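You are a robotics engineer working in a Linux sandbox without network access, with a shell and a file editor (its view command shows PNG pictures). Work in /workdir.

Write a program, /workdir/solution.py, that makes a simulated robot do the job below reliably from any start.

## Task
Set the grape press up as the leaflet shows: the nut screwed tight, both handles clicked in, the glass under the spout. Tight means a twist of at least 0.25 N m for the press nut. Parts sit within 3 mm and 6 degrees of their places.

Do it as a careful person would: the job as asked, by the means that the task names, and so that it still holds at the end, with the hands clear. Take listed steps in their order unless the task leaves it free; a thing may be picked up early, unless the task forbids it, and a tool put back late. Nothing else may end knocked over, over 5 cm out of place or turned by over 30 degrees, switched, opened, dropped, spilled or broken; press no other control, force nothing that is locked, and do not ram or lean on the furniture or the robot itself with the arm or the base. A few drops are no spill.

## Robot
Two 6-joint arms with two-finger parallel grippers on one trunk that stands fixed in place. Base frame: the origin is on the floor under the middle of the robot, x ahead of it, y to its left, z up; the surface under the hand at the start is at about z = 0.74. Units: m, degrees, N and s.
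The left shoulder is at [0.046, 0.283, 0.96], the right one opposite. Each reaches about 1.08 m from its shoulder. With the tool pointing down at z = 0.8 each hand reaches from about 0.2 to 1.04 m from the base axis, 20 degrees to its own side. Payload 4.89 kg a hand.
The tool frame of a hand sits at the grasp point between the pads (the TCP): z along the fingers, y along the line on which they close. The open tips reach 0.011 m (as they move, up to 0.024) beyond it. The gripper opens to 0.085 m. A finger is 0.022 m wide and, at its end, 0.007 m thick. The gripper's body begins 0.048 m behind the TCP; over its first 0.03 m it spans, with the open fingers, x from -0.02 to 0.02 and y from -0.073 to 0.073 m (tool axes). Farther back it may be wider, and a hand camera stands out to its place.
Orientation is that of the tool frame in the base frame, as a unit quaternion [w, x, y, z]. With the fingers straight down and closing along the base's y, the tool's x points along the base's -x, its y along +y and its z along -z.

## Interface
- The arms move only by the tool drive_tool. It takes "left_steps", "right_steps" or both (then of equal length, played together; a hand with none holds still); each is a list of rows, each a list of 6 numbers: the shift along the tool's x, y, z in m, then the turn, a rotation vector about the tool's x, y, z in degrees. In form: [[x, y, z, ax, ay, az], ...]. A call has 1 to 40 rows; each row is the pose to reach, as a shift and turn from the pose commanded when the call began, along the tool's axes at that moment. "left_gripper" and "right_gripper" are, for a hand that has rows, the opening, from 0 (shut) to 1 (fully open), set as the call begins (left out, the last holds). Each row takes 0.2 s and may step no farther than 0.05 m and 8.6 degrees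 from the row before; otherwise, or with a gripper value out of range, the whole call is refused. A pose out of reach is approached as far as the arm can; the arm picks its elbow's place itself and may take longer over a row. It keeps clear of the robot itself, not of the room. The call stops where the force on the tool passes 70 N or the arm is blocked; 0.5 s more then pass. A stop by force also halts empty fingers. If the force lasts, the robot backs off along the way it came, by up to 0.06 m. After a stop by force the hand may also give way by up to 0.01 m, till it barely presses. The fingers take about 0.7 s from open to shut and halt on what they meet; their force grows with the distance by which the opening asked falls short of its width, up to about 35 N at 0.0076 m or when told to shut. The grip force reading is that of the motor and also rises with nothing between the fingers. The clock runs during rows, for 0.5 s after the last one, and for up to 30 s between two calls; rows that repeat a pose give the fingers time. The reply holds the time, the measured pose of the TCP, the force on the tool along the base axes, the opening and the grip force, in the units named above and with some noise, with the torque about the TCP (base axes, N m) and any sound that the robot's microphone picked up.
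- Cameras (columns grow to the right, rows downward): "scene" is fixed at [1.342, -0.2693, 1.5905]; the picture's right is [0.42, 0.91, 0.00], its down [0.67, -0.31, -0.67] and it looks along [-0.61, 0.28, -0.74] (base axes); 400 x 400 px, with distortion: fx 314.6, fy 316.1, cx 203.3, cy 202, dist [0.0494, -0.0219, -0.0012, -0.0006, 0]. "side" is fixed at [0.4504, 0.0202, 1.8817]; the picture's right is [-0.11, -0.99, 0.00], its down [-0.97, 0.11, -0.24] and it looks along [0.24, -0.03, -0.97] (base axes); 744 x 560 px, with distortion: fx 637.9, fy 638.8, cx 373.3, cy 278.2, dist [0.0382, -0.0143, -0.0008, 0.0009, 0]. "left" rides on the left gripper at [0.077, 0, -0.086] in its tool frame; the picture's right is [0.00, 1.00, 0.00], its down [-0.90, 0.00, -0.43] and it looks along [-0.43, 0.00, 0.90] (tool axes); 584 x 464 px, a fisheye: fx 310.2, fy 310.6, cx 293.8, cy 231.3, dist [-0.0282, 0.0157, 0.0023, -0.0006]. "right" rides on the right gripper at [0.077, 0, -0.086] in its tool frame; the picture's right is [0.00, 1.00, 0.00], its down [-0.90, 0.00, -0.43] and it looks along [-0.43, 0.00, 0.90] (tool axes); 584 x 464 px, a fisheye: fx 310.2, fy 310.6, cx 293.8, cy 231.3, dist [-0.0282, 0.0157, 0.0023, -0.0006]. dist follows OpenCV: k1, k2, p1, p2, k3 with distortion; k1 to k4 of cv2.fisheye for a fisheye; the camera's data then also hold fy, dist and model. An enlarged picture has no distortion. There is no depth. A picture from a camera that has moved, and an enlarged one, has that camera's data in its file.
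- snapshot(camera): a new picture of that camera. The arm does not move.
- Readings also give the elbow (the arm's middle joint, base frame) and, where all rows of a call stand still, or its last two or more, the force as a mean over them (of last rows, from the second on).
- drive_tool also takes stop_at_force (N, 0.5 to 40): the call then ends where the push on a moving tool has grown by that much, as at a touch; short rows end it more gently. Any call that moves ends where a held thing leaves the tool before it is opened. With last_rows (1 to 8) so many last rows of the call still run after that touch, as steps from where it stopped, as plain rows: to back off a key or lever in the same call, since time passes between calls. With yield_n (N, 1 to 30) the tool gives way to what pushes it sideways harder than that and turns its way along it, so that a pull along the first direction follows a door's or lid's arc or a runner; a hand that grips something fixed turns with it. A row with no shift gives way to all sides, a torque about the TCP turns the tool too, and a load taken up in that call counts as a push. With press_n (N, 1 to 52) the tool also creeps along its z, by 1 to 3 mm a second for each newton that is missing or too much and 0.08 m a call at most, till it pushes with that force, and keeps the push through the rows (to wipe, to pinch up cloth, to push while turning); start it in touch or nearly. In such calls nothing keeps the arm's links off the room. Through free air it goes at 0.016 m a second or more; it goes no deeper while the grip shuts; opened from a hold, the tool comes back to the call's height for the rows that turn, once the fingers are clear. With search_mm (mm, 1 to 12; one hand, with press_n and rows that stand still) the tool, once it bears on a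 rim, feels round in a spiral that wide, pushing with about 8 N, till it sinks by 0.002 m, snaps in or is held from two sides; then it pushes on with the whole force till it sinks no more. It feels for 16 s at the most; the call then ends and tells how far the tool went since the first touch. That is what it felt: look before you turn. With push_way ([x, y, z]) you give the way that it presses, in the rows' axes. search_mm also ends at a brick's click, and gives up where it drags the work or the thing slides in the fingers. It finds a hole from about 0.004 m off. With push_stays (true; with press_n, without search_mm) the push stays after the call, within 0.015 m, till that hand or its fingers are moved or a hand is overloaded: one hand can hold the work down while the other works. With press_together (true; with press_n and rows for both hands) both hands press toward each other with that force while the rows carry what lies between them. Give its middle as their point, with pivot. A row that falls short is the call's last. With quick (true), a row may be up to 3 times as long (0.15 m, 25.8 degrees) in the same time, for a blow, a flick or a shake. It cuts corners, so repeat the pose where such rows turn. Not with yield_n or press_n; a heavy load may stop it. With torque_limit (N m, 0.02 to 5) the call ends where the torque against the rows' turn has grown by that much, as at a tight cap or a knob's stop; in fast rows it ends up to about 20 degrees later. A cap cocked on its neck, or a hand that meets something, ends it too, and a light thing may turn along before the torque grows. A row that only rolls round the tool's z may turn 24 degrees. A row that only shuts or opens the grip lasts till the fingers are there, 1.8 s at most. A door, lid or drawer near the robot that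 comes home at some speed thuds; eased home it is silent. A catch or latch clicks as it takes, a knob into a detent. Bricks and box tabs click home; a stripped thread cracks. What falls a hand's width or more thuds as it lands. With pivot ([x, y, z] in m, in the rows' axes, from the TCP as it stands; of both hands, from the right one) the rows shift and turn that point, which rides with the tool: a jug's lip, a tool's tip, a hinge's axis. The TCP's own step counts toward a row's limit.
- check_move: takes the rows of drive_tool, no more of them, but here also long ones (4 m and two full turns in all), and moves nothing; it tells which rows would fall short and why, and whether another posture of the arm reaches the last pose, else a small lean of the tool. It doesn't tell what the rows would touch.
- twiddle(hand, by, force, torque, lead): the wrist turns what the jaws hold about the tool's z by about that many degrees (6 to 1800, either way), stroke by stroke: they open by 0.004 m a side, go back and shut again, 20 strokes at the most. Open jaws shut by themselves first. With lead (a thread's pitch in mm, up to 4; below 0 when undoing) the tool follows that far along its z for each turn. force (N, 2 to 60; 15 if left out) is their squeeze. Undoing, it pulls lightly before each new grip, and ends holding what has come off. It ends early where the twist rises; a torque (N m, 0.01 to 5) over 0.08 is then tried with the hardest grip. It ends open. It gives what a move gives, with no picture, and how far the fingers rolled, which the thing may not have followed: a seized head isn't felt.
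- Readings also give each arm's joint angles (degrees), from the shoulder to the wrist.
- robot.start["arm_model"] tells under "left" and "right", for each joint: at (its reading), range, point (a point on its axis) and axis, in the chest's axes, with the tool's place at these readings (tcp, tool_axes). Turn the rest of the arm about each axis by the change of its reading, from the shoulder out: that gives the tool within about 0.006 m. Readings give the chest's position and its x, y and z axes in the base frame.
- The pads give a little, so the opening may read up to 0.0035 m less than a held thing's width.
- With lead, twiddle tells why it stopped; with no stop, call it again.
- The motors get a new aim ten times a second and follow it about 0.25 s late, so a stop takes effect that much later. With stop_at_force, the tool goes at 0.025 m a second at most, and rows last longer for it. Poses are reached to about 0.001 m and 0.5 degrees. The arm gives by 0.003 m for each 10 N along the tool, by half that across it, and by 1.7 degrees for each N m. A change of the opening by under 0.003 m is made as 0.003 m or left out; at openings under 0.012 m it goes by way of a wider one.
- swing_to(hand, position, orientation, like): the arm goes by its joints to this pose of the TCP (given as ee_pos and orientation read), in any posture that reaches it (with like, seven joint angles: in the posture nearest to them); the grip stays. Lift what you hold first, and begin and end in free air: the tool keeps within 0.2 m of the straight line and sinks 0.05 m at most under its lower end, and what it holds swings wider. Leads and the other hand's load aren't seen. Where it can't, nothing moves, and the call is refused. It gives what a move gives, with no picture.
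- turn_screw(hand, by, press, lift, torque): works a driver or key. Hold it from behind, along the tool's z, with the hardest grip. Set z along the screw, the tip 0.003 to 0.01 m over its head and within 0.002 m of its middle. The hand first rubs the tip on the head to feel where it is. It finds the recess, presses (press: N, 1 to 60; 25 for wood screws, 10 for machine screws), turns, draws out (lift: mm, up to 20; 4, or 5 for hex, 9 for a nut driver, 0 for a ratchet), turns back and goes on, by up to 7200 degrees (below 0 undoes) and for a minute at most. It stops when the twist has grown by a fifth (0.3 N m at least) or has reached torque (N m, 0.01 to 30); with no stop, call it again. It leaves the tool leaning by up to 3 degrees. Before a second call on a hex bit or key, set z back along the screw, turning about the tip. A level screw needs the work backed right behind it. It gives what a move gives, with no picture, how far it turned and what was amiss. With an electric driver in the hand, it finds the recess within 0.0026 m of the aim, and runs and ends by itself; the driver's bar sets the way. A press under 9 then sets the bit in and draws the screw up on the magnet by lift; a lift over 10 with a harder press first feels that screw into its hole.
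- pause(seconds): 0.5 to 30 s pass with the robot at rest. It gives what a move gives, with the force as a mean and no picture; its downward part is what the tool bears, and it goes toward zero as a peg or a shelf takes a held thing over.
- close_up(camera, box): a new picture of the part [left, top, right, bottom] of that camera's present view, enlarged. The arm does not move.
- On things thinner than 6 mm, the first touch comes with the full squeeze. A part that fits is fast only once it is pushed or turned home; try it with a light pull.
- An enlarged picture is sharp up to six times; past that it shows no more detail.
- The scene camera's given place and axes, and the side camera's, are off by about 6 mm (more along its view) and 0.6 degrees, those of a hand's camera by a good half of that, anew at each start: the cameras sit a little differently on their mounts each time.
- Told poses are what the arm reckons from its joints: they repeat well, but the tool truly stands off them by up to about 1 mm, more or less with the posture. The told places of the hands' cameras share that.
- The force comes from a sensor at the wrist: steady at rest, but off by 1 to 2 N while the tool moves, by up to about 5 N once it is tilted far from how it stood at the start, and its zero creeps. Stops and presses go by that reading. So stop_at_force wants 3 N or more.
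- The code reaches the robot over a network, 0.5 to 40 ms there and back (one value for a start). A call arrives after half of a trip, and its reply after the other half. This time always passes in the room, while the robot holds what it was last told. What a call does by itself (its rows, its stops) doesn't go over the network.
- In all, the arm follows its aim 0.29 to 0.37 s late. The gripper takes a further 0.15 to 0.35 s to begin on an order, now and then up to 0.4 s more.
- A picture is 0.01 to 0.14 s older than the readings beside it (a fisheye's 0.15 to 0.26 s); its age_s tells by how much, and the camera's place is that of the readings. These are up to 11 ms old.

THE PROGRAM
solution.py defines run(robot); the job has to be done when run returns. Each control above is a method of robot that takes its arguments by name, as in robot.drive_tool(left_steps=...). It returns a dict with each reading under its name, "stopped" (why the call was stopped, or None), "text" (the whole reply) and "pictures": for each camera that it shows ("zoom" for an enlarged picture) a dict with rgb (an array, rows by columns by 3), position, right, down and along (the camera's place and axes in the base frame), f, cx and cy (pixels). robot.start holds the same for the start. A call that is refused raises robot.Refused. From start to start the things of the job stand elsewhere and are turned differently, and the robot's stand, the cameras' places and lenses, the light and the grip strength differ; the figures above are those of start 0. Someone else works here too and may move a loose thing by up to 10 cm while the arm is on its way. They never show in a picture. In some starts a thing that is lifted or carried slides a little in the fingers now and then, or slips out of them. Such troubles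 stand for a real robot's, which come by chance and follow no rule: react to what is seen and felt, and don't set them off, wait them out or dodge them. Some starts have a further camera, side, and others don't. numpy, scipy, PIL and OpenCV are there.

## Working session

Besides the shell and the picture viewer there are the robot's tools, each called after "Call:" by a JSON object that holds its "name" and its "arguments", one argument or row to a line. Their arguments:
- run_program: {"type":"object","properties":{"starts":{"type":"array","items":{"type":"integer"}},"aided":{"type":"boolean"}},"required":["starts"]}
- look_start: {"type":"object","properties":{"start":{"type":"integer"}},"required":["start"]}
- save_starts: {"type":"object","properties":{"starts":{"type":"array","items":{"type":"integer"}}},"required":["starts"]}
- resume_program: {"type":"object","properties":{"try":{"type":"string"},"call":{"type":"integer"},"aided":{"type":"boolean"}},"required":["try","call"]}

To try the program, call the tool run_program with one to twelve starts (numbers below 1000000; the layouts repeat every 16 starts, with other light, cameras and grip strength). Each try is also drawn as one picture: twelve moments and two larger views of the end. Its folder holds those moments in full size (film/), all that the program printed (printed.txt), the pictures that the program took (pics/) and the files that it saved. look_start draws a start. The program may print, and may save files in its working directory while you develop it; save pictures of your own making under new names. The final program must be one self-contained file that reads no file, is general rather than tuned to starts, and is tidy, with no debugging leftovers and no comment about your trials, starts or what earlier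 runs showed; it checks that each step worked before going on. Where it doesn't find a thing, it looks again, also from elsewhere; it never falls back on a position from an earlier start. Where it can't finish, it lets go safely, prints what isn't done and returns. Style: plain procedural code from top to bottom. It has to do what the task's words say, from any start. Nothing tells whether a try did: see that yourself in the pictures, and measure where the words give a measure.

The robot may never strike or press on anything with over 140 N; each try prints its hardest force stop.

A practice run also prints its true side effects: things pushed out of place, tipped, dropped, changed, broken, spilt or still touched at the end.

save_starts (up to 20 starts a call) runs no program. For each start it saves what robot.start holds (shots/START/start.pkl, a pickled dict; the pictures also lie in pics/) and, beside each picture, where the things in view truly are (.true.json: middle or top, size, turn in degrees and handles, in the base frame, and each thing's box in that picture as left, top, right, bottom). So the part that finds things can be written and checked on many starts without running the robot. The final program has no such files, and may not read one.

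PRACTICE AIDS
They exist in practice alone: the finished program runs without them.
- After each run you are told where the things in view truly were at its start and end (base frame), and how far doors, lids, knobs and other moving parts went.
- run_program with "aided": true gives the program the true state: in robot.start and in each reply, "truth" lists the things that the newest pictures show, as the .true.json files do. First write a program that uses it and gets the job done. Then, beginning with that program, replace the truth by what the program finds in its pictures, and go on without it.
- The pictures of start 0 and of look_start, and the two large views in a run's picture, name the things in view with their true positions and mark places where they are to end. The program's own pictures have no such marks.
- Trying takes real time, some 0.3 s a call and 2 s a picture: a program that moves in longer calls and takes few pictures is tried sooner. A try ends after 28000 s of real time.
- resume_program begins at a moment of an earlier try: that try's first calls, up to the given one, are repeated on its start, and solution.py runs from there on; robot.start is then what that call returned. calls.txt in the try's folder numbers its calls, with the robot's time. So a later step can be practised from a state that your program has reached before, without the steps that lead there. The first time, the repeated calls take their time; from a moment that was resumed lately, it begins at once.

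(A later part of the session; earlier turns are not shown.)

```bash
cd /workdir && cat src/40_fit.py src/45_search.py
```

```text
# ---------------------------------------------------------------- matching meshes with pictures

def camera_pose(picture):
    axes = np.array([picture["right"], picture["down"], picture["along"]]).T
    return frame(picture["position"], Rotation.from_matrix(axes).as_matrix())


def make_view(picture):
    """An enlarged picture with its camera and its sharp colour gradients."""
    rgb = picture["rgb"].astype(np.float32)
    sharp = cv2.GaussianBlur(rgb, (0, 0), 0.9) - cv2.GaussianBlur(rgb, (0, 0), 3.5)
    dx = cv2.Sobel(sharp, cv2.CV_32F, 1, 0, scale=1 / 8)
    dy = cv2.Sobel(sharp, cv2.CV_32F, 0, 1, scale=1 / 8)
    grain = float(np.percentile(np.sqrt((dx ** 2 + dy ** 2).sum(2))[::3, ::3], 35))
    return Record(rgb=picture["rgb"], dx=dx, dy=dy, floor=0.35 + 1.6 * grain, camera=camera_pose(picture),
                  f=picture["f"], centre=np.array([picture["cx"], picture["cy"]]), screens=np.zeros((0, 3, 3)))


def project(view, points):
    local = apply(inverse(view.camera), points)
    return local[..., :2] / np.maximum(local[..., 2:], 1e-3) * view.f + view.centre


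def rays(view, pixels):
    flat = (np.asarray(pixels, float) - view.centre) / view.f
    return np.concatenate([flat, np.ones(flat.shape[:-1] + (1,))], -1) @ view.camera[:3, :3].T


def on_level(view, pixels, height):
    """Where the rays through these pixels meet a level plane."""
    way, eye = rays(view, pixels), view.camera[:3, 3]
    return eye + way * (height - eye[2]) / np.minimum(way[..., 2:], -1e-3)


def in_picture(view, pixels, margin=3):
    size = np.array(view.rgb.shape[1::-1])
    return ((pixels > margin) & (pixels < size - 1 - margin)).all(-1)


def hidden(eye, points, triangles, slack=0.7 * MM):
    """Which points lie behind one of the triangles, seen from the eye."""
    triangles = triangles - eye
    a, b, c = triangles[:, 0], triangles[:, 1], triangles[:, 2]
    volume = (a * np.cross(b, c)).sum(1)
    front = volume < -1e-12
    if not front.any() or not len(points):
        return np.zeros(len(points), bool)
    way = (points - eye).astype(np.float32)
    u, v, w = (way @ (np.cross(p[front], q[front]) / volume[front, None]).T.astype(np.float32)
               for p, q in ((b, c), (c, a), (a, b)))
    limit = 1 + slack / np.linalg.norm(way, axis=1, keepdims=True)
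    return ((np.minimum(np.minimum(u, v), w) >= 0) & (u + v + w > limit)).any(1)


def edge_points(view, model, pose, count):
    """Evenly spread points on the model's visible edges, and their directions, in the model's frame."""
    eye = apply(inverse(pose), view.camera[:3, 3])
    sight = unit(eye - model.ends.mean(1))
    facing = (model.normals * sight[:, None]).sum(2) > 0
    shown = (facing[:, 0] != facing[:, 1]) | (model.crease & (facing[:, 0] | model.clear))
    ends = model.ends[shown]
    pixels = project(view, apply(pose, ends))
    lengths = np.minimum(np.linalg.norm(pixels[:, 1] - pixels[:, 0], axis=1), 1000) + 1e-6
    total = np.cumsum(lengths)
    count = int(min(count, total[-1] / 2.5)) + 1
    marks = (np.arange(count) + 0.5) * total[-1] / count
    which = np.searchsorted(total, marks)
    along = ends[which, 1] - ends[which, 0]
    points = ends[which, 1] - along * ((total[which] - marks) / lengths[which])[:, None]
    keep = in_picture(view, project(view, apply(pose, points)))
    if not model.clear:
        keep[keep] = ~hidden(eye, points[keep], model.triangles)
    keep[keep] = ~hidden(view.camera[:3, 3], apply(pose, points[keep]), view.screens)
    return points[keep], unit(along[keep])


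def edge_search(view, pose, points, directions, reach):
    """The picture's edges across each point: their offsets in pixels and strengths from 0 to 1."""
    pixels = project(view, apply(pose, points))
    tangent = unit(project(view, apply(pose, points + directions * 1e-4)) - pixels)
    normal = tangent[:, ::-1] * (1, -1)
    steps = np.arange(-reach - 1, reach + 2)
    line = pixels[:, None] + steps[None, :, None] * normal[:, None]
    dx = dy = 0
    for slide in (-2.2, 0, 2.2):
        at = (line + slide * tangent[:, None]).astype(np.float32)
        dx = dx + cv2.remap(view.dx, at, None, cv2.INTER_LINEAR) / 3
        dy = dy + cv2.remap(view.dy, at, None, cv2.INTER_LINEAR) / 3
    nx, ny = normal.T.astype(np.float32)[:, :, None, None]
    across = np.sqrt(((dx * nx + dy * ny) ** 2).sum(2))
    askew = np.sqrt(((dx * ny - dy * nx) ** 2).sum(2))
    before, middle, after = across[:, :-2], across[:, 1:-1], across[:, 2:]
    around = cv2.dilate(across, np.ones((1, 9), np.uint8))[:, 1:-1]
    peak = (middle >= before) & (middle > after) & (middle > 0.25 * around)
    offsets = steps[1:-1] + np.clip(0.5 * (before - after) / np.minimum(before + after - 2 * middle, -1e-6), -0.5, 0.5)
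    clean = np.maximum(middle - 1.5 * askew[:, 1:-1], 0)
    strength = peak * clean ** 2 / (clean ** 2 + view.floor ** 2) * np.sqrt(middle / (around + 1e-6))
    return pixels, normal, offsets, strength


def edge_pull(view, pose, points, found, blur):
    """How far, how surely and by what motion each point is drawn to the edges found near it."""
    pixels, normal, offsets, strength = found
    world = apply(pose, points)
    gap = offsets - ((project(view, world) - pixels) * normal).sum(1)[:, None]
    share = strength * np.exp(-0.5 * (gap / blur) ** 2)
    total = share.sum(1)
    local = apply(inverse(view.camera), world)
    slope = np.c_[normal, -(normal * local[:, :2]).sum(1) / local[:, 2]] * view.f / local[:, 2:]
    push = slope @ view.camera[:3, :3].T
    by_pose = np.c_[push, np.cross(world - pose[:3, 3], push)]
    by_camera = -np.c_[slope, np.cross(local, slope)]
    return (share * gap).sum(1) / (total + 1e-9), total / (total + 0.25), np.c_[by_pose, by_camera]


def blur_stages(views, pose, reach):
    """Ever smaller blurs (in pixels), beginning with one that bridges an error of reach."""
    scale = sum(view.f / np.linalg.norm(view.camera[:3, 3] - pose[:3, 3]) for view in views) / max(len(views), 1)
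    first = max(reach * scale * 0.6, 1.5)
    return np.geomspace(first, 1.0, int(np.ceil(np.log(first) / np.log(1.9))) + 1)


def fit_pose(views, model, start, reach, spread=(20, 20, 20, 30, 30, 30), count=260, calibrate=False):
    """The pose near start at which the model's edges lie on those of the views.

    spread tells how far start may be off along and about the frame's axes, in mm and degrees.
    With calibrate, the views' camera is moved on its mount as well.
    """
    spread = np.r_[spread, (8, 8, 8, 1, 1, 1) if calibrate else np.full(6, 1e-4)]
    stiffness = 1 / (spread * np.tile([MM] * 3 + [np.radians(1)] * 3, 2)) ** 2
    pose = start
    for blur in blur_stages(views, start, reach):
        seen = []
        for view in views:
            points, directions = edge_points(view, model, pose, count)
            if len(points) > 5:
                seen.append((view, points, edge_search(view, pose, points, directions, int(2.5 * blur) + 3)))
        for _ in range(6):
            matrix, side = np.diag(stiffness), -stiffness * np.r_[difference(pose, start), np.zeros(6)]
            for view, points, found in seen:
                gap, weight, slopes = edge_pull(view, pose, points, found, blur)
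                weighted = slopes.T * weight * 40 / (260 * blur ** 2)
                matrix, side = matrix + weighted @ slopes, side + weighted @ gap
            step = 1.3 * np.linalg.solve(matrix, side)
            pose = nudged(pose, step[:6])
            for view in views if calibrate else ():
                view.camera = view.camera @ nudged(np.eye(4), step[6:])
    return pose


def support(views, model, pose, count=300, slack=1.3):
    """The share of the model's visible edges that the views bear out."""
    marks = []
    for view in views:
        points, directions = edge_points(view, model, pose, count)
        if len(points) > 5:
            _, _, offsets, strength = edge_search(view, pose, points, directions, 5)
            marks.append((strength * np.exp(-0.5 * (offsets / slack) ** 2)).max(1))
    marks = np.concatenate(marks + [np.zeros(0)])
    return float(marks.sum() / max(len(marks), 40))


# ---------------------------------------------------------------- searching pictures for things

BINS = 8
LEVEL = 0.005


def thin_edges(view, mask):
    """The pixels on a picture's edges, the edges' directions there and their strengths from 0 to 1."""
    xx, xy, yy = (cv2.GaussianBlur((a * b).sum(2), (0, 0), 1.0)
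                  for a, b in ((view.dx, view.dx), (view.dx, view.dy), (view.dy, view.dy)))
    size = np.hypot(xx - yy, 2 * xy) ** 0.5
    angle = 0.5 * np.arctan2(2 * xy, xx - yy)
    normal = np.dstack([np.cos(angle), np.sin(angle)])
    pixels = np.indices(size.shape, np.float32)[::-1].transpose(1, 2, 0)
    beside = np.maximum(*(cv2.remap(size, pixels + side * normal, None, cv2.INTER_LINEAR) for side in BOTH))
    around = cv2.dilate(size, np.ones((9, 9), np.uint8))
    keep = (mask > 0) & (size >= beside) & (size > 0.6 * view.floor) & (size > 0.3 * around)
    return pixels[keep], normal[keep][:, ::-1] * (1, -1), size[keep] ** 2 / (size[keep] ** 2 + (1.5 * view.floor) ** 2)


def open_ground(view, things):
    """A mask of the pixels that neither the fingers nor these things cover."""
    mask = np.zeros(view.rgb.shape[:2], np.uint8)
    mask[4:-4, 4:-4] = 1
    for triangles in [view.screens] + [apply(thing.pose, thing.model.triangles) for thing in things]:
        ahead = (apply(inverse(view.camera), triangles)[..., 2] > 0.02).all(1)
        for corners in project(view, triangles[ahead]).astype(np.int32):
            cv2.fillConvexPoly(mask, corners, 0)
    return cv2.erode(mask, np.ones((7, 7), np.uint8))


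def edge_volume(views, low, high, cell, covers=()):
    """How well the views agree on a level edge, by height, direction and place within a box."""
    shape = np.ceil((high - low)[:2] / cell).astype(int)
    heights = np.arange(low[2], high[2] + LEVEL, LEVEL)
    total = np.zeros((len(heights), BINS, *shape), np.float32)
    seen = np.zeros((len(heights), 1, *shape), np.float32)
    places = np.indices(shape).transpose(1, 2, 0) * cell + low[:2]
    for view in views:
        mask = open_ground(view, covers)
        pixels, tangents, strength = thin_edges(view, mask)
        way = on_level(view, pixels + tangents, low[2]) - on_level(view, pixels, low[2])
        bins = np.arctan2(way[:, 1], way[:, 0]) * BINS / np.pi
        for level, height in enumerate(heights):
            cells = np.round((on_level(view, pixels, height) - low)[:, :2] / cell).astype(int)
            inside = ((cells >= 0) & (cells < shape)).all(1)
            marks = np.zeros((BINS, *shape), np.float32)
            for near in (np.floor(bins), np.floor(bins) + 1):
                share = strength * np.minimum(1.4 * (1 - np.abs(bins - near)), 1)
                np.maximum.at(marks, (near[inside].astype(int) % BINS, *cells[inside].T), share[inside].astype(np.float32))
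            marks = np.array([np.minimum(2.2 * cv2.GaussianBlur(mark, (0, 0), 1.0), 1) for mark in marks])
            total[level] += np.maximum(marks - 0.5 * np.roll(marks, BINS // 2, 0), 0)
            at = project(view, np.dstack([places, np.full(shape, height)])).astype(np.float32)
            seen[level] += cv2.remap(mask, at, None, cv2.INTER_NEAREST)
    return Record(marks=(200 * total / (seen + 0.4)).astype(np.uint16), low=low, cell=cell)


def top_outline(model, axes, count):
    """Points and directions on the nearly level edges that the model, turned so, shows from above."""
    above = Record(camera=frame((0, 0, 3), turn((180, 0, 0))), f=8000, centre=np.array([1000, 1000]),
                   rgb=np.empty((2000, 2000, 0)), screens=np.zeros((0, 3, 3)))
    points, directions = edge_points(above, model, frame(axes=axes), 30 * count)
    chosen = np.linspace(0, len(points) - 1, count).astype(int)
    return points[chosen], directions[chosen]


def footprint(volume, model, pose, scale):
    """The outline in the volume's cells of the model at this pose, scaled about its middle."""
    corners = apply(pose, model.middle + scale * (model.corners - model.middle))
    return cv2.convexHull(np.round((corners - volume.low)[:, 1::-1] / volume.cell).astype(np.int32))


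def best_matches(volume, kind, floors, count):
    """The poses of a kind, resting at one of the floors' heights, that match the volume best."""
    levels, _, rows, columns = volume.marks.shape
    border = int(2 * kind.model.radius / volume.cell) + 2
    marks = np.pad(volume.marks, ((0, 0), (0, 0), (border, border + 1), (border, 0))).reshape(levels, BINS, -1)
    width = columns + border
    best, winner, poses = np.zeros(rows * width, np.uint16), np.zeros(rows * width, np.uint16), []
    step = np.degrees(1.7 * volume.cell / kind.model.radius)
    leans = [(np.eye(3), floor) for floor in floors]
    leans += [(turn((0, 0, way)) @ turn((lean, 0, 0)) @ turn((0, 0, -way)), min(floors))
              for lean in kind.leans for way in range(0, 360, 45)]
    for rest, first, last in kind.rests:
        points, directions = top_outline(kind.model, rest, 64)
        for yaw, (lean, floor) in product(np.arange(first, last, step), leans):
            axes = turn((0, 0, yaw)) @ lean @ rest
            pose = frame(-axes @ kind.model.middle * (1, 1, 0) + (floor - (kind.model.corners @ axes[2]).min()) * UP, axes)
            at, way = apply(pose, points), directions @ axes.T
            offsets = (np.round(at[:, :2] / volume.cell).astype(int) + border) @ (width, 1)
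            heights = np.round((at[:, 2] - volume.low[2]) / LEVEL).astype(int)
            bins = np.round(np.arctan2(way[:, 1], way[:, 0]) * BINS / np.pi).astype(int) % BINS
            score = np.zeros(rows * width, np.uint16)
            for height, direction, offset in zip(heights, bins, offsets):
                if 0 <= height < levels:
                    score += marks[height, direction, offset:offset + len(score)]
            winner[score > best] = len(poses)
            np.maximum(best, score, out=best)
            poses.append(pose)
    best, winner = best.reshape(rows, width)[:, :columns].copy(), winner.reshape(rows, width)
    matches = []
    for _ in range(count):
        row, column = np.unravel_index(best.argmax(), best.shape)
        matches.append(shift(*(volume.low[:2] + volume.cell * np.array([row, column]))) @ poses[winner[row, column]])
        cv2.fillConvexPoly(best, footprint(volume, kind.model, matches[-1], 0.6 if kind.model.radius < 0.1 else 0.1), 0)
        cv2.circle(best, (int(column), int(row)), 4, 0, -1)
    return matches


def erase(volume, thing):
    """Take a thing's own edges out of the volume."""
    volume.marks *= cv2.fillConvexPoly(np.ones(volume.marks.shape[2:], np.uint8), footprint(volume, thing.model, thing.pose, 1), 0)


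def views_of(views, model, pose):
    return [view for view in views if in_picture(view, project(view, apply(pose, model.middle)), -20).any()
            or model.radius > 0.1]


def best_fit(views, kind, start, reach):
    """The thing of this kind near start, tried also in the poses that look much the same."""
    spread = (5, 5, 5, 10, 10, 10) if kind.leans else (9, 9, 1, 0.2, 0.2, 5)
    views = views_of(views, kind.model, start)
    thing = Record(kind=kind, model=kind.model, pose=start, support=0)
    for twin in [np.eye(4), *kind.twins]:
        pose = fit_pose(views, kind.model, start @ twin, reach, spread)
        borne = support(views, kind.model, pose)
        if borne > thing.support:
            thing.pose, thing.support = pose, borne
        if thing.support < 0.6 * kind.least:
            break
    return thing


def pick_out(views, volume, kind, floors, count, others):
    """Up to count things of a kind that the views bear out and that don't run into the others."""
    fits = [best_fit(views, kind, match, 2 * volume.cell) for match in best_matches(volume, kind, floors, 8 + 4 * count)]
    found = []
    for thing in sorted(fits, key=lambda thing: -thing.support):
        if len(found) < count and thing.support > kind.least and not any(
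                overlap(thing, other) for other in [*others, *found]):
            found.append(thing)
    return found


def overlap(thing, other):
    """Whether a good share of the thing lies within the other's box."""
    local = apply(inverse(other.pose) @ thing.pose, thing.model.skin)
    inside = np.min([depth_outside(bulk, apply(inverse(bulk.pose), local)) for bulk in other.model.bulks], 0)
    return (inside < (2 * MM if other.model is thing.model else -2 * MM)).mean() > 0.2
```

```bash
cd /workdir && cat src/50_arm.py src/60_find.py
```

```text
# ---------------------------------------------------------------- the arms

FULLY_OPEN = 0.085
LINK_RADIUS = 0.065


def make_arm(job, name):
    """An arm with its lengths, taken from the robot's own model of it."""
    start = job.robot.start
    model, picture = start["arm_model"][name], start["pictures"][name]
    chest = frame(start["chest position"], np.array(start["chest axes"]).T)
    base, shoulder, _, elbow, housing, knuckle, flange = apply(chest, model["point"])
    across, tcp = chest[:3, :3] @ model["axis"][1], apply(chest, model["tcp"])
    way = unit(tcp - flange)
    wrist = tcp + way * ((knuckle - tcp) @ way)
    return Record(job=job, name=name, side=np.sign(base[1]), base=base, offset=(wrist - base) @ across,
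                  upper=np.linalg.norm(np.cross(elbow - shoulder, across)),
                  fore=np.linalg.norm(np.cross(housing - elbow, across)),
                  link=np.linalg.norm(wrist - knuckle), length=np.linalg.norm(tcp - wrist),
                  lens=(picture["f"], np.array([picture["cx"], picture["cy"]]), np.array(picture["rgb"].shape[1::-1])),
                  mount=inverse(tool_pose(start, name)) @ camera_pose(picture), correction=np.eye(4),
                  aim=tool_pose(start, name), opening=FULLY_OPEN, held=None, grasp=None)


def tool_pose(reply, name):
    w, x, y, z = reply[name + "_orientation"]
    return frame(reply[name + "_ee_pos"], Rotation.from_quat([x, y, z, w]).as_matrix())


def reading(arm, what):
    return np.array(arm.job.reply[f"{arm.name}_{what}"])


def other_arm(arm):
    return next(other for other in arm.job.arms if other is not arm)


def wrist_frame(arm, place, way):
    """The wrist's place, the directions along and across the arm, and that of the wrist's middle link."""
    wrist = place - arm.length * way
    out = wrist - arm.base
    azimuth = np.arctan2(out[1], out[0]) - np.arcsin(np.clip(arm.offset / np.hypot(out[0], out[1]), -1, 1))
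    ahead, across = np.array([np.cos(azimuth), np.sin(azimuth), 0]), np.array([-np.sin(azimuth), np.cos(azimuth), 0])
    return wrist, ahead, across, unit(np.cross(way, across))


def rolled(arm, place, way, roll):
    """The tool's pose for a place, a direction of the fingers and an angle of the last joint."""
    back = -turn(way * roll) @ wrist_frame(arm, place, way)[3]
    return frame(place, np.array([back, np.cross(way, back), way]).T)


def posture(arm, pose):
    """The last joint's angle, points along the links, and how easy the pose is (below 0: out of reach)."""
    way = pose[:3, 2]
    wrist, ahead, across, link = wrist_frame(arm, pose[:3, 3], way)
    knuckle = wrist - arm.link * link
    housing = knuckle - arm.offset * across
    span = np.linalg.norm(housing - arm.base)
    line = (housing - arm.base) / span
    part = min((span ** 2 + arm.upper ** 2 - arm.fore ** 2) / (2 * span), arm.upper)
    elbow = arm.base + part * line + np.sqrt(arm.upper ** 2 - part ** 2) * np.cross(line, across)
    roll = float(np.degrees(np.arctan2(pose[:3, 1] @ link, -pose[:3, 0] @ link)))
    ease = min((arm.upper + arm.fore - 0.012 - span) / 0.06, (170 - abs(roll)) / 20,
               (65 - abs(angle_between(way, across) - 90)) / 25, (wrist[0] - 0.27) / 0.06, (span - 0.2) / 0.06, 1)
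    chain = np.array([elbow, housing, knuckle, wrist, wrist + 0.06 * way])
    return Record(roll=roll, ease=ease, links=np.linspace(chain[:-1], chain[1:], 6).reshape(-1, 3))


def hand_at(arm):
    return gripper(round(arm.opening / MM))


def obstacles(arm, *ignored):
    """All that is known to stand about, with the other hand."""
    other = other_arm(arm)
    known = [thing for thing in arm.job.things if thing.pose is not None and thing not in (arm.held, *ignored)]
    return known + [Record(model=hand_at(other), pose=other.aim)]


def room(arm, pose, skin, things, limit):
    """The free room round the arm with these points on its tool, up to limit; below 0 if it can't stand so."""
    stance = posture(arm, pose)
    if stance.ease < 0:
        return -1.0
    other = other_arm(arm)
    apart = np.linalg.norm(stance.links[:, None] - posture(other, other.aim).links, axis=2).min() - 2 * LINK_RADIUS
    limit = min(limit, apart, clearance(stance.links, things, limit + LINK_RADIUS) - LINK_RADIUS)
    return clearance(apply(pose, skin), things, limit) if limit > 0 else limit


def carried_skin(arm):
    """Points on the hand and on what it holds, in the tool's frame."""
    skin = hand_at(arm).skin[::3]
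    return np.concatenate([skin, apply(arm.grasp, arm.held.model.skin[::2])]) if arm.held else skin


def straight(start, end, step=0.04, angle=7.5):
    """Poses along the straight way from start to end."""
    change = difference(end, start)
    count = int(max(np.linalg.norm(change[:3]) / step, np.degrees(np.linalg.norm(change[3:])) / angle)) + 1
    return [nudged(start, change * (k + 1) / count) for k in range(count)]


def sweep(arm, start, end):
    """Poses along a straight line on which the last joint turns evenly, and so stays within its range."""
    first, last = posture(arm, start).roll, posture(arm, end).roll
    lean = turn_vector(swing(start[:3, 2], end[:3, 2]))
    count = 1
    while True:
        poses = [rolled(arm, start[:3, 3] + (end - start)[:3, 3] * share, turn(lean * share) @ start[:3, 2],
                        first + (last - first) * share) for share in np.linspace(0, 1, count + 1)]
        steps = np.array([difference(b, a) for a, b in zip(poses, poses[1:])])
        excess = max(np.linalg.norm(steps[:, :3], axis=1).max() / 0.04, np.linalg.norm(steps[:, 3:], axis=1).max() / 0.135)
        if excess <= 1 or count > 150:
            return poses[1:]
        count = int(count * excess) + 1


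def route(arm, goal):
    """The lowest way to goal that stays in reach and clear of everything, or None."""
    things, skin = obstacles(arm), carried_skin(arm)
    ends = (arm.aim, goal)
    rooms = [max(room(arm, end, skin, things, 0.03), 0) for end in ends]

    def free(pose):
        need = min(0.025, *(0.7 * near + 0.2 * np.linalg.norm((pose - end)[:2, 3]) for near, end in zip(rooms, ends)))
        return room(arm, pose, skin, things, need + MM) >= need

    def above(end, height, pull, upright):
        place = end[:3, 3] + pull * unit((arm.base - end[:3, 3]) * (1, 1, 0))
        place[2] = max(place[2], height)
        return rolled(arm, place, -UP if upright else end[:3, 2], posture(arm, end).roll)

    for upright, pull in product((False, True), (0, 0.05, 0.11, 0.18)):
        for height in TABLE_HEIGHT + np.array([0, 0.13, 0.19, 0.25, 0.3, 0.35, 0.41]):
            stops = [arm.aim, above(arm.aim, height, pull, upright), above(goal, height, pull, upright), goal]
            legs = [sweep(arm, a, b) for a, b in zip(stops, stops[1:]) if not np.allclose(a, b, atol=1e-4)]
            poses = [pose for leg in legs for pose in leg + leg[-1:]]
            if all(free(pose) for pose in poses[::-4]) and all(free(pose) for pose in poses):
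                return poses
    return None


def drive(arm, poses, opening=None, **options):
    """Lead the tool through the poses, in as many calls as they need; returns why it stopped, or None."""
    job = arm.job
    if opening is not None:
        options[arm.name + "_gripper"] = float(np.clip(opening / FULLY_OPEN, 0, 1))
    while poses:
        rows = []
        for pose in poses[:40]:
            step = inverse(arm.aim) @ pose
            row = np.r_[step[:3, 3], turn_vector(step[:3, :3])]
            if np.linalg.norm(row[3:]) > 170:
                break
            rows.append(row.round(6).tolist())
        job.reply = job.robot.drive_tool(**{arm.name + "_steps": rows}, **options)
        last, poses = poses[len(rows) - 1], poses[len(rows):]
        measured = tool_pose(job.reply, arm.name)
        error = difference(measured, last)
        astray = np.linalg.norm(error[:3]) > 2 * MM or np.linalg.norm(error[3:]) > 0.02
        arm.aim = measured if job.reply["stopped"] or astray or "press_n" in options else nudged(last, 0.25 * error)
        before, arm.opening = arm.opening, float(np.clip(reading(arm, "grip_width"), 0, FULLY_OPEN))
        if arm.held:
            part, arm.held.pose = arm.held, measured @ arm.grasp
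            if arm.opening < 0.5 * before or "left the tool" in (job.reply["stopped"] or ""):
                arm.held = None
                lose(part)
                raise RuntimeError(f"the {part.kind.name} has slipped out of the fingers")
        if job.reply["stopped"]:
            return job.reply["stopped"]
    return None


def glide(arm, poses, opening=None):
    """Move through free air and come to rest."""
    end = poses[-1] if poses else arm.aim
    stopped = drive(arm, poses + [end] * 2, opening)
    if stopped or np.linalg.norm((arm.aim - end)[:3, 3]) > 0.01:
        raise RuntimeError(f"the {arm.name} arm didn't get there: {stopped}")


def travel(arm, goal, opening=None):
    poses = route(arm, goal)
    if poses is None:
        raise RuntimeError(f"there is no free way for the {arm.name} arm")
    glide(arm, poses, opening)


def park(arm):
    goal = rolled(arm, np.array([0.45, 0.52 * arm.side, TABLE_HEIGHT + 0.33]), -UP, 0)
    if np.linalg.norm((goal - arm.aim)[:3, 3]) > 0.01:
        travel(arm, goal)


# ---------------------------------------------------------------- the hand cameras

def look(arm, centre=None, radius=None):
    """A view enlarged on the ball round centre; without one, on all that the fingers leave free."""
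    focal, middle, size = arm.lens
    pixel, half = np.array([middle[0], 0.32 * size[1]]), 0.32 * size[1]
    if centre is not None:
        local = apply(inverse(arm.aim @ arm.mount @ arm.correction), centre)
        pixel = middle + focal * np.radians(angle_between(local, UP)) * unit(local[:2])
        half = np.clip(focal * np.arctan(radius / np.linalg.norm(local)), 50, 170)
    pixel = np.clip(pixel, half, size - 1 - half)
    box = [int(round(edge)) for edge in np.r_[pixel - half, pixel + half]]
    view = make_view(arm.job.robot.close_up(camera=arm.name, box=box)["pictures"]["zoom"])
    view.tool = frame(reading(arm, "ee_pos"), view.camera[:3, :3] @ arm.mount[:3, :3].T)
    view.camera = view.tool @ arm.mount @ arm.correction
    view.screens = apply(view.tool, hand_at(arm).screens)
    return view


def vantage(arm, target, distance, azimuth, slant):
    """The tool's pose from which its camera sees target along azimuth, slant degrees from the vertical."""
    axes = turn((0, 0, azimuth)) @ turn((0, 180 + 12 - slant, 0))
    sight = axes @ turn((0, -12, 0)) @ UP
    return frame(target - distance * sight - axes @ arm.mount[:3, 3], axes)
# ---------------------------------------------------------------- finding things

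def centre_of(thing):
    return apply(thing.pose, thing.model.middle)


def covers_of(job, thing):
    """The triangles of all that may hide some of this thing."""
    near = [other for other in job.things if other is not thing and other.pose is not None
            and other.model not in (TABLE, BOARD)
            and np.linalg.norm(centre_of(other) - centre_of(thing)) < other.model.radius + thing.model.radius + 0.12]
    return np.concatenate([np.zeros((0, 3, 3))] + [apply(other.pose, other.model.triangles) for other in near])


def screened(job, views, thing):
    covers = covers_of(job, thing)
    return [changed(view, screens=np.concatenate([view.screens, covers])) for view in views]


def vantages(arm, thing, distance, slants, count):
    """Free poses with a good sight of the thing that differ as much as they can, the nearest first."""
    things, skin, covers = obstacles(arm), carried_skin(arm), covers_of(arm.job, thing)
    marks = apply(thing.pose, thing.model.skin[::len(thing.model.skin) // 40])
    poses = [vantage(arm, centre_of(thing), distance, azimuth, slant) for azimuth in range(-180, 180, 30) for slant in slants]
    poses = [pose for pose in poses if posture(arm, pose).ease > 0.3 and room(arm, pose, skin, things, 0.03) > 0.025]
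    if not poses:
        return []
    sight = np.array([1 - hidden((pose @ arm.mount)[:3, 3], marks, covers).mean() for pose in poses])
    rolls = np.array([posture(arm, pose).roll for pose in poses])
    apart = np.array([[angle_between((a @ arm.mount)[:3, 2], (b @ arm.mount)[:3, 2]) for b in poses] for a in poses])
    apart = np.minimum(apart, 55) - np.abs(rolls) / 30
    here = posture(arm, arm.aim).roll
    chosen = [int(np.argmax(sight - np.abs(rolls - here) / 900))]
    while len(chosen) < min(count, len(poses)):
        chosen.append(int(np.argmax(apart[chosen].min(0) * sight)))
    return [poses[k] for k in sorted(chosen, key=lambda k: rolls[k], reverse=bool(here > rolls[chosen].mean()))]


def gather(arm, poses, *focus):
    """Views from those of the poses to which there is a free way."""
    views = []
    for pose in poses:
        way = route(arm, pose)
        if way:
            glide(arm, way, None if arm.held else FULLY_OPEN)
            views.append(look(arm, *focus))
    return views


def overview(arm, targets, distance):
    """Wide views of these places from high above."""
    poses = []
    for target in targets:
        choice = [vantage(arm, np.array(target), distance, 0, slant) for slant in range(12, 50, 5)]
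        poses += [pose for pose in choice if posture(arm, pose).ease > 0.2][:1]
    return gather(arm, poses)


def set_press(job, pose):
    """Note where the press is, and with it all that is mounted on it."""
    change = pose @ inverse(job.press.pose) if job.press.pose is not None else np.eye(4)
    job.press.pose = pose
    for part in job.parts:
        if part.seat:
            part.pose = change @ part.pose


def find_press(arm):
    job = arm.job
    for x, y in ((0.66, 0.03), (0.56, 0.12), (0.76, 0.12), (0.66, -0.1)):
        views = overview(arm, [(x, y * arm.side, TABLE_HEIGHT + 0.1)], 0.42)
        volume = edge_volume(views, np.array([0.3, -0.4, TABLE_HEIGHT]), np.array([1.0, 0.4, TABLE_HEIGHT + 0.15]), 0.004)
        found = pick_out(views, volume, PRESS_KIND, [TABLE_HEIGHT], 1, [])
        if found:
            return set_press(job, found[0].pose)
    raise RuntimeError("the press isn't to be seen")


def calibrate(arm):
    """Find how the arm's camera truly sits on its mount, from views of the press."""
    job, loose = arm.job, (20, 20, 1, 0.1, 0.1, 5)
    for _ in range(4):
        find_press(arm)
        poses = vantages(arm, job.press, 0.3, (12, 32, 55), 4) + vantages(arm, job.press, 0.23, (12, 32), 3)[::-1]
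        views = gather(arm, poses, centre_of(job.press), 0.125)
        pose = fit_pose(views, PRESS, job.press.pose, 0.014, loose, 500, True)
        pose = fit_pose(views, FINE_PRESS, pose, 0.002, loose, 1200, True)
        borne = [support([view], FINE_PRESS, pose) for view in views]
        print("calibration", arm.name, np.round(borne, 2))
        if len(views) > 3 and min(borne) > 0.45:
            arm.correction = inverse(views[0].tool @ arm.mount) @ views[0].camera
            return set_press(job, pose)
    raise RuntimeError(f"the {arm.name} camera can't be calibrated")


def survey(arm, turn_by=0):
    """Wide views of the arm's side of the table."""
    middle = arm.job.press.pose[1, 3]
    places = ((0.54, 0.2), (0.69, 0.2), (0.84, 0.2), (0.84, 0.36), (0.69, 0.36), (0.54, 0.36))
    return overview(arm, [(x, middle + arm.side * y, TABLE_HEIGHT) for x, y in places], 0.39)


def search_box(views):
    """The corners of the space above the table that these views show."""
    corners = np.concatenate([on_level(view, [(0, 0), (0, 1), (1, 0), (1, 1)] * np.array(view.rgb.shape[1::-1]), TABLE_HEIGHT)
                              for view in views])
    return (np.r_[np.maximum(corners.min(0)[:2], (0.3, -0.7)), TABLE_HEIGHT],
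            np.r_[np.minimum(corners.max(0)[:2], (1.1, 0.7)), TABLE_HEIGHT + 0.07])


def find_large(job, views, kind):
    """Find the leaflet or the boards anew."""
    job.things = [thing for thing in job.things if thing.kind is not kind]
    volume = edge_volume(views, *search_box(views), 0.003, [job.press])
    job.things += pick_out(views, volume, kind, [TABLE_HEIGHT], kind.count, [job.press])


def find_parts(job, views):
    """Find those parts, and their holders, whose places aren't known."""
    tall = [thing for thing in job.things if thing.kind in (PRESS_KIND, LEAFLET_KIND)]
    volume = edge_volume(views, *search_box(views), 0.002, tall)
    small = [thing for thing in job.parts + job.fixtures if thing.pose is not None]
    for thing in small:
        erase(volume, thing)
    for kind in SEARCH_ORDER:
        missing = [thing for thing in job.parts + job.fixtures if thing.kind is kind and thing.pose is None]
        floors = [TABLE_HEIGHT + BOARD_HEIGHT] + [TABLE_HEIGHT] * bool(kind.grips)
        known = [thing for thing in job.things if thing.pose is not None and thing.model is not TABLE]
        for thing, found in zip(missing, pick_out(views, volume, kind, floors, len(missing), known) if missing else ()):
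            thing.pose = found.pose
            erase(volume, thing)
            print("found", kind.name, show(thing.pose), round(found.support, 2))
            if kind is HOLDER_KIND and job.grate.pose is None:
                job.grate.pose = thing.pose


def examine(arm, thing, count=2):
    """Look at a thing closely from several sides; returns the views if it is there."""
    job = arm.job
    for distance in (0.2, 0.26, 0.33):
        poses = vantages(arm, thing, distance, (15, 30, 45), count)
        if len(poses) == count:
            break
    views = screened(job, gather(arm, poses, centre_of(thing), thing.model.radius + 0.02), thing)
    found = best_fit(views, thing.kind, thing.pose, 0.005)
    borne = [support([view], thing.model, found.pose) for view in views]
    print("examined", thing.kind.name, show(found.pose), np.round(borne, 2))
    if not views or found.support < thing.kind.least or min(borne) < 0.7 * thing.kind.least:
        return []
    thing.pose = found.pose
    return views


def arm_for(job, place):
    """The arm on whose side of the press this place lies; the other one is sent out of its way."""
    arm = job.arms[0 if place[1] > job.press.pose[1, 3] else 1]
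    park(other_arm(arm))
    return arm


def search_round(job, place):
    arm = arm_for(job, place)
    targets = [(place[0] + x, place[1] + y, TABLE_HEIGHT) for x, y in ((-0.06, -0.07), (0.06, -0.07), (0.06, 0.07), (-0.06, 0.07))]
    find_parts(job, overview(arm, targets, 0.36))


def search_table(job):
    views = []
    for arm in job.arms:
        park(other_arm(arm))
        views += survey(arm)
    find_parts(job, views)


def locate(job, kind):
    """A loose part of this kind, the arm that is to take it, and close views of it."""
    for _ in range(6):
        loose = [part for part in job.parts if part.kind is kind and not part.seat]
        known = [part for part in loose if part.pose is not None]
        lost = [part for part in loose if part.pose is None and part.last_seen is not None]
        if lost:
            place, lost[0].last_seen = lost[0].last_seen, None
            search_round(job, place)
        elif known:
            part = min(known, key=lambda part: np.linalg.norm((part.pose - job.press.pose)[:2, 3]))
            arm = arm_for(job, centre_of(part))
            views = examine(arm, part)
            if views:
                return part, arm, views
            lose(part)
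        else:
            search_table(job)
    raise RuntimeError(f"no loose {kind.name} is to be seen")


def lose(part):
    part.last_seen, part.pose, part.seat = centre_of(part), None, None
```

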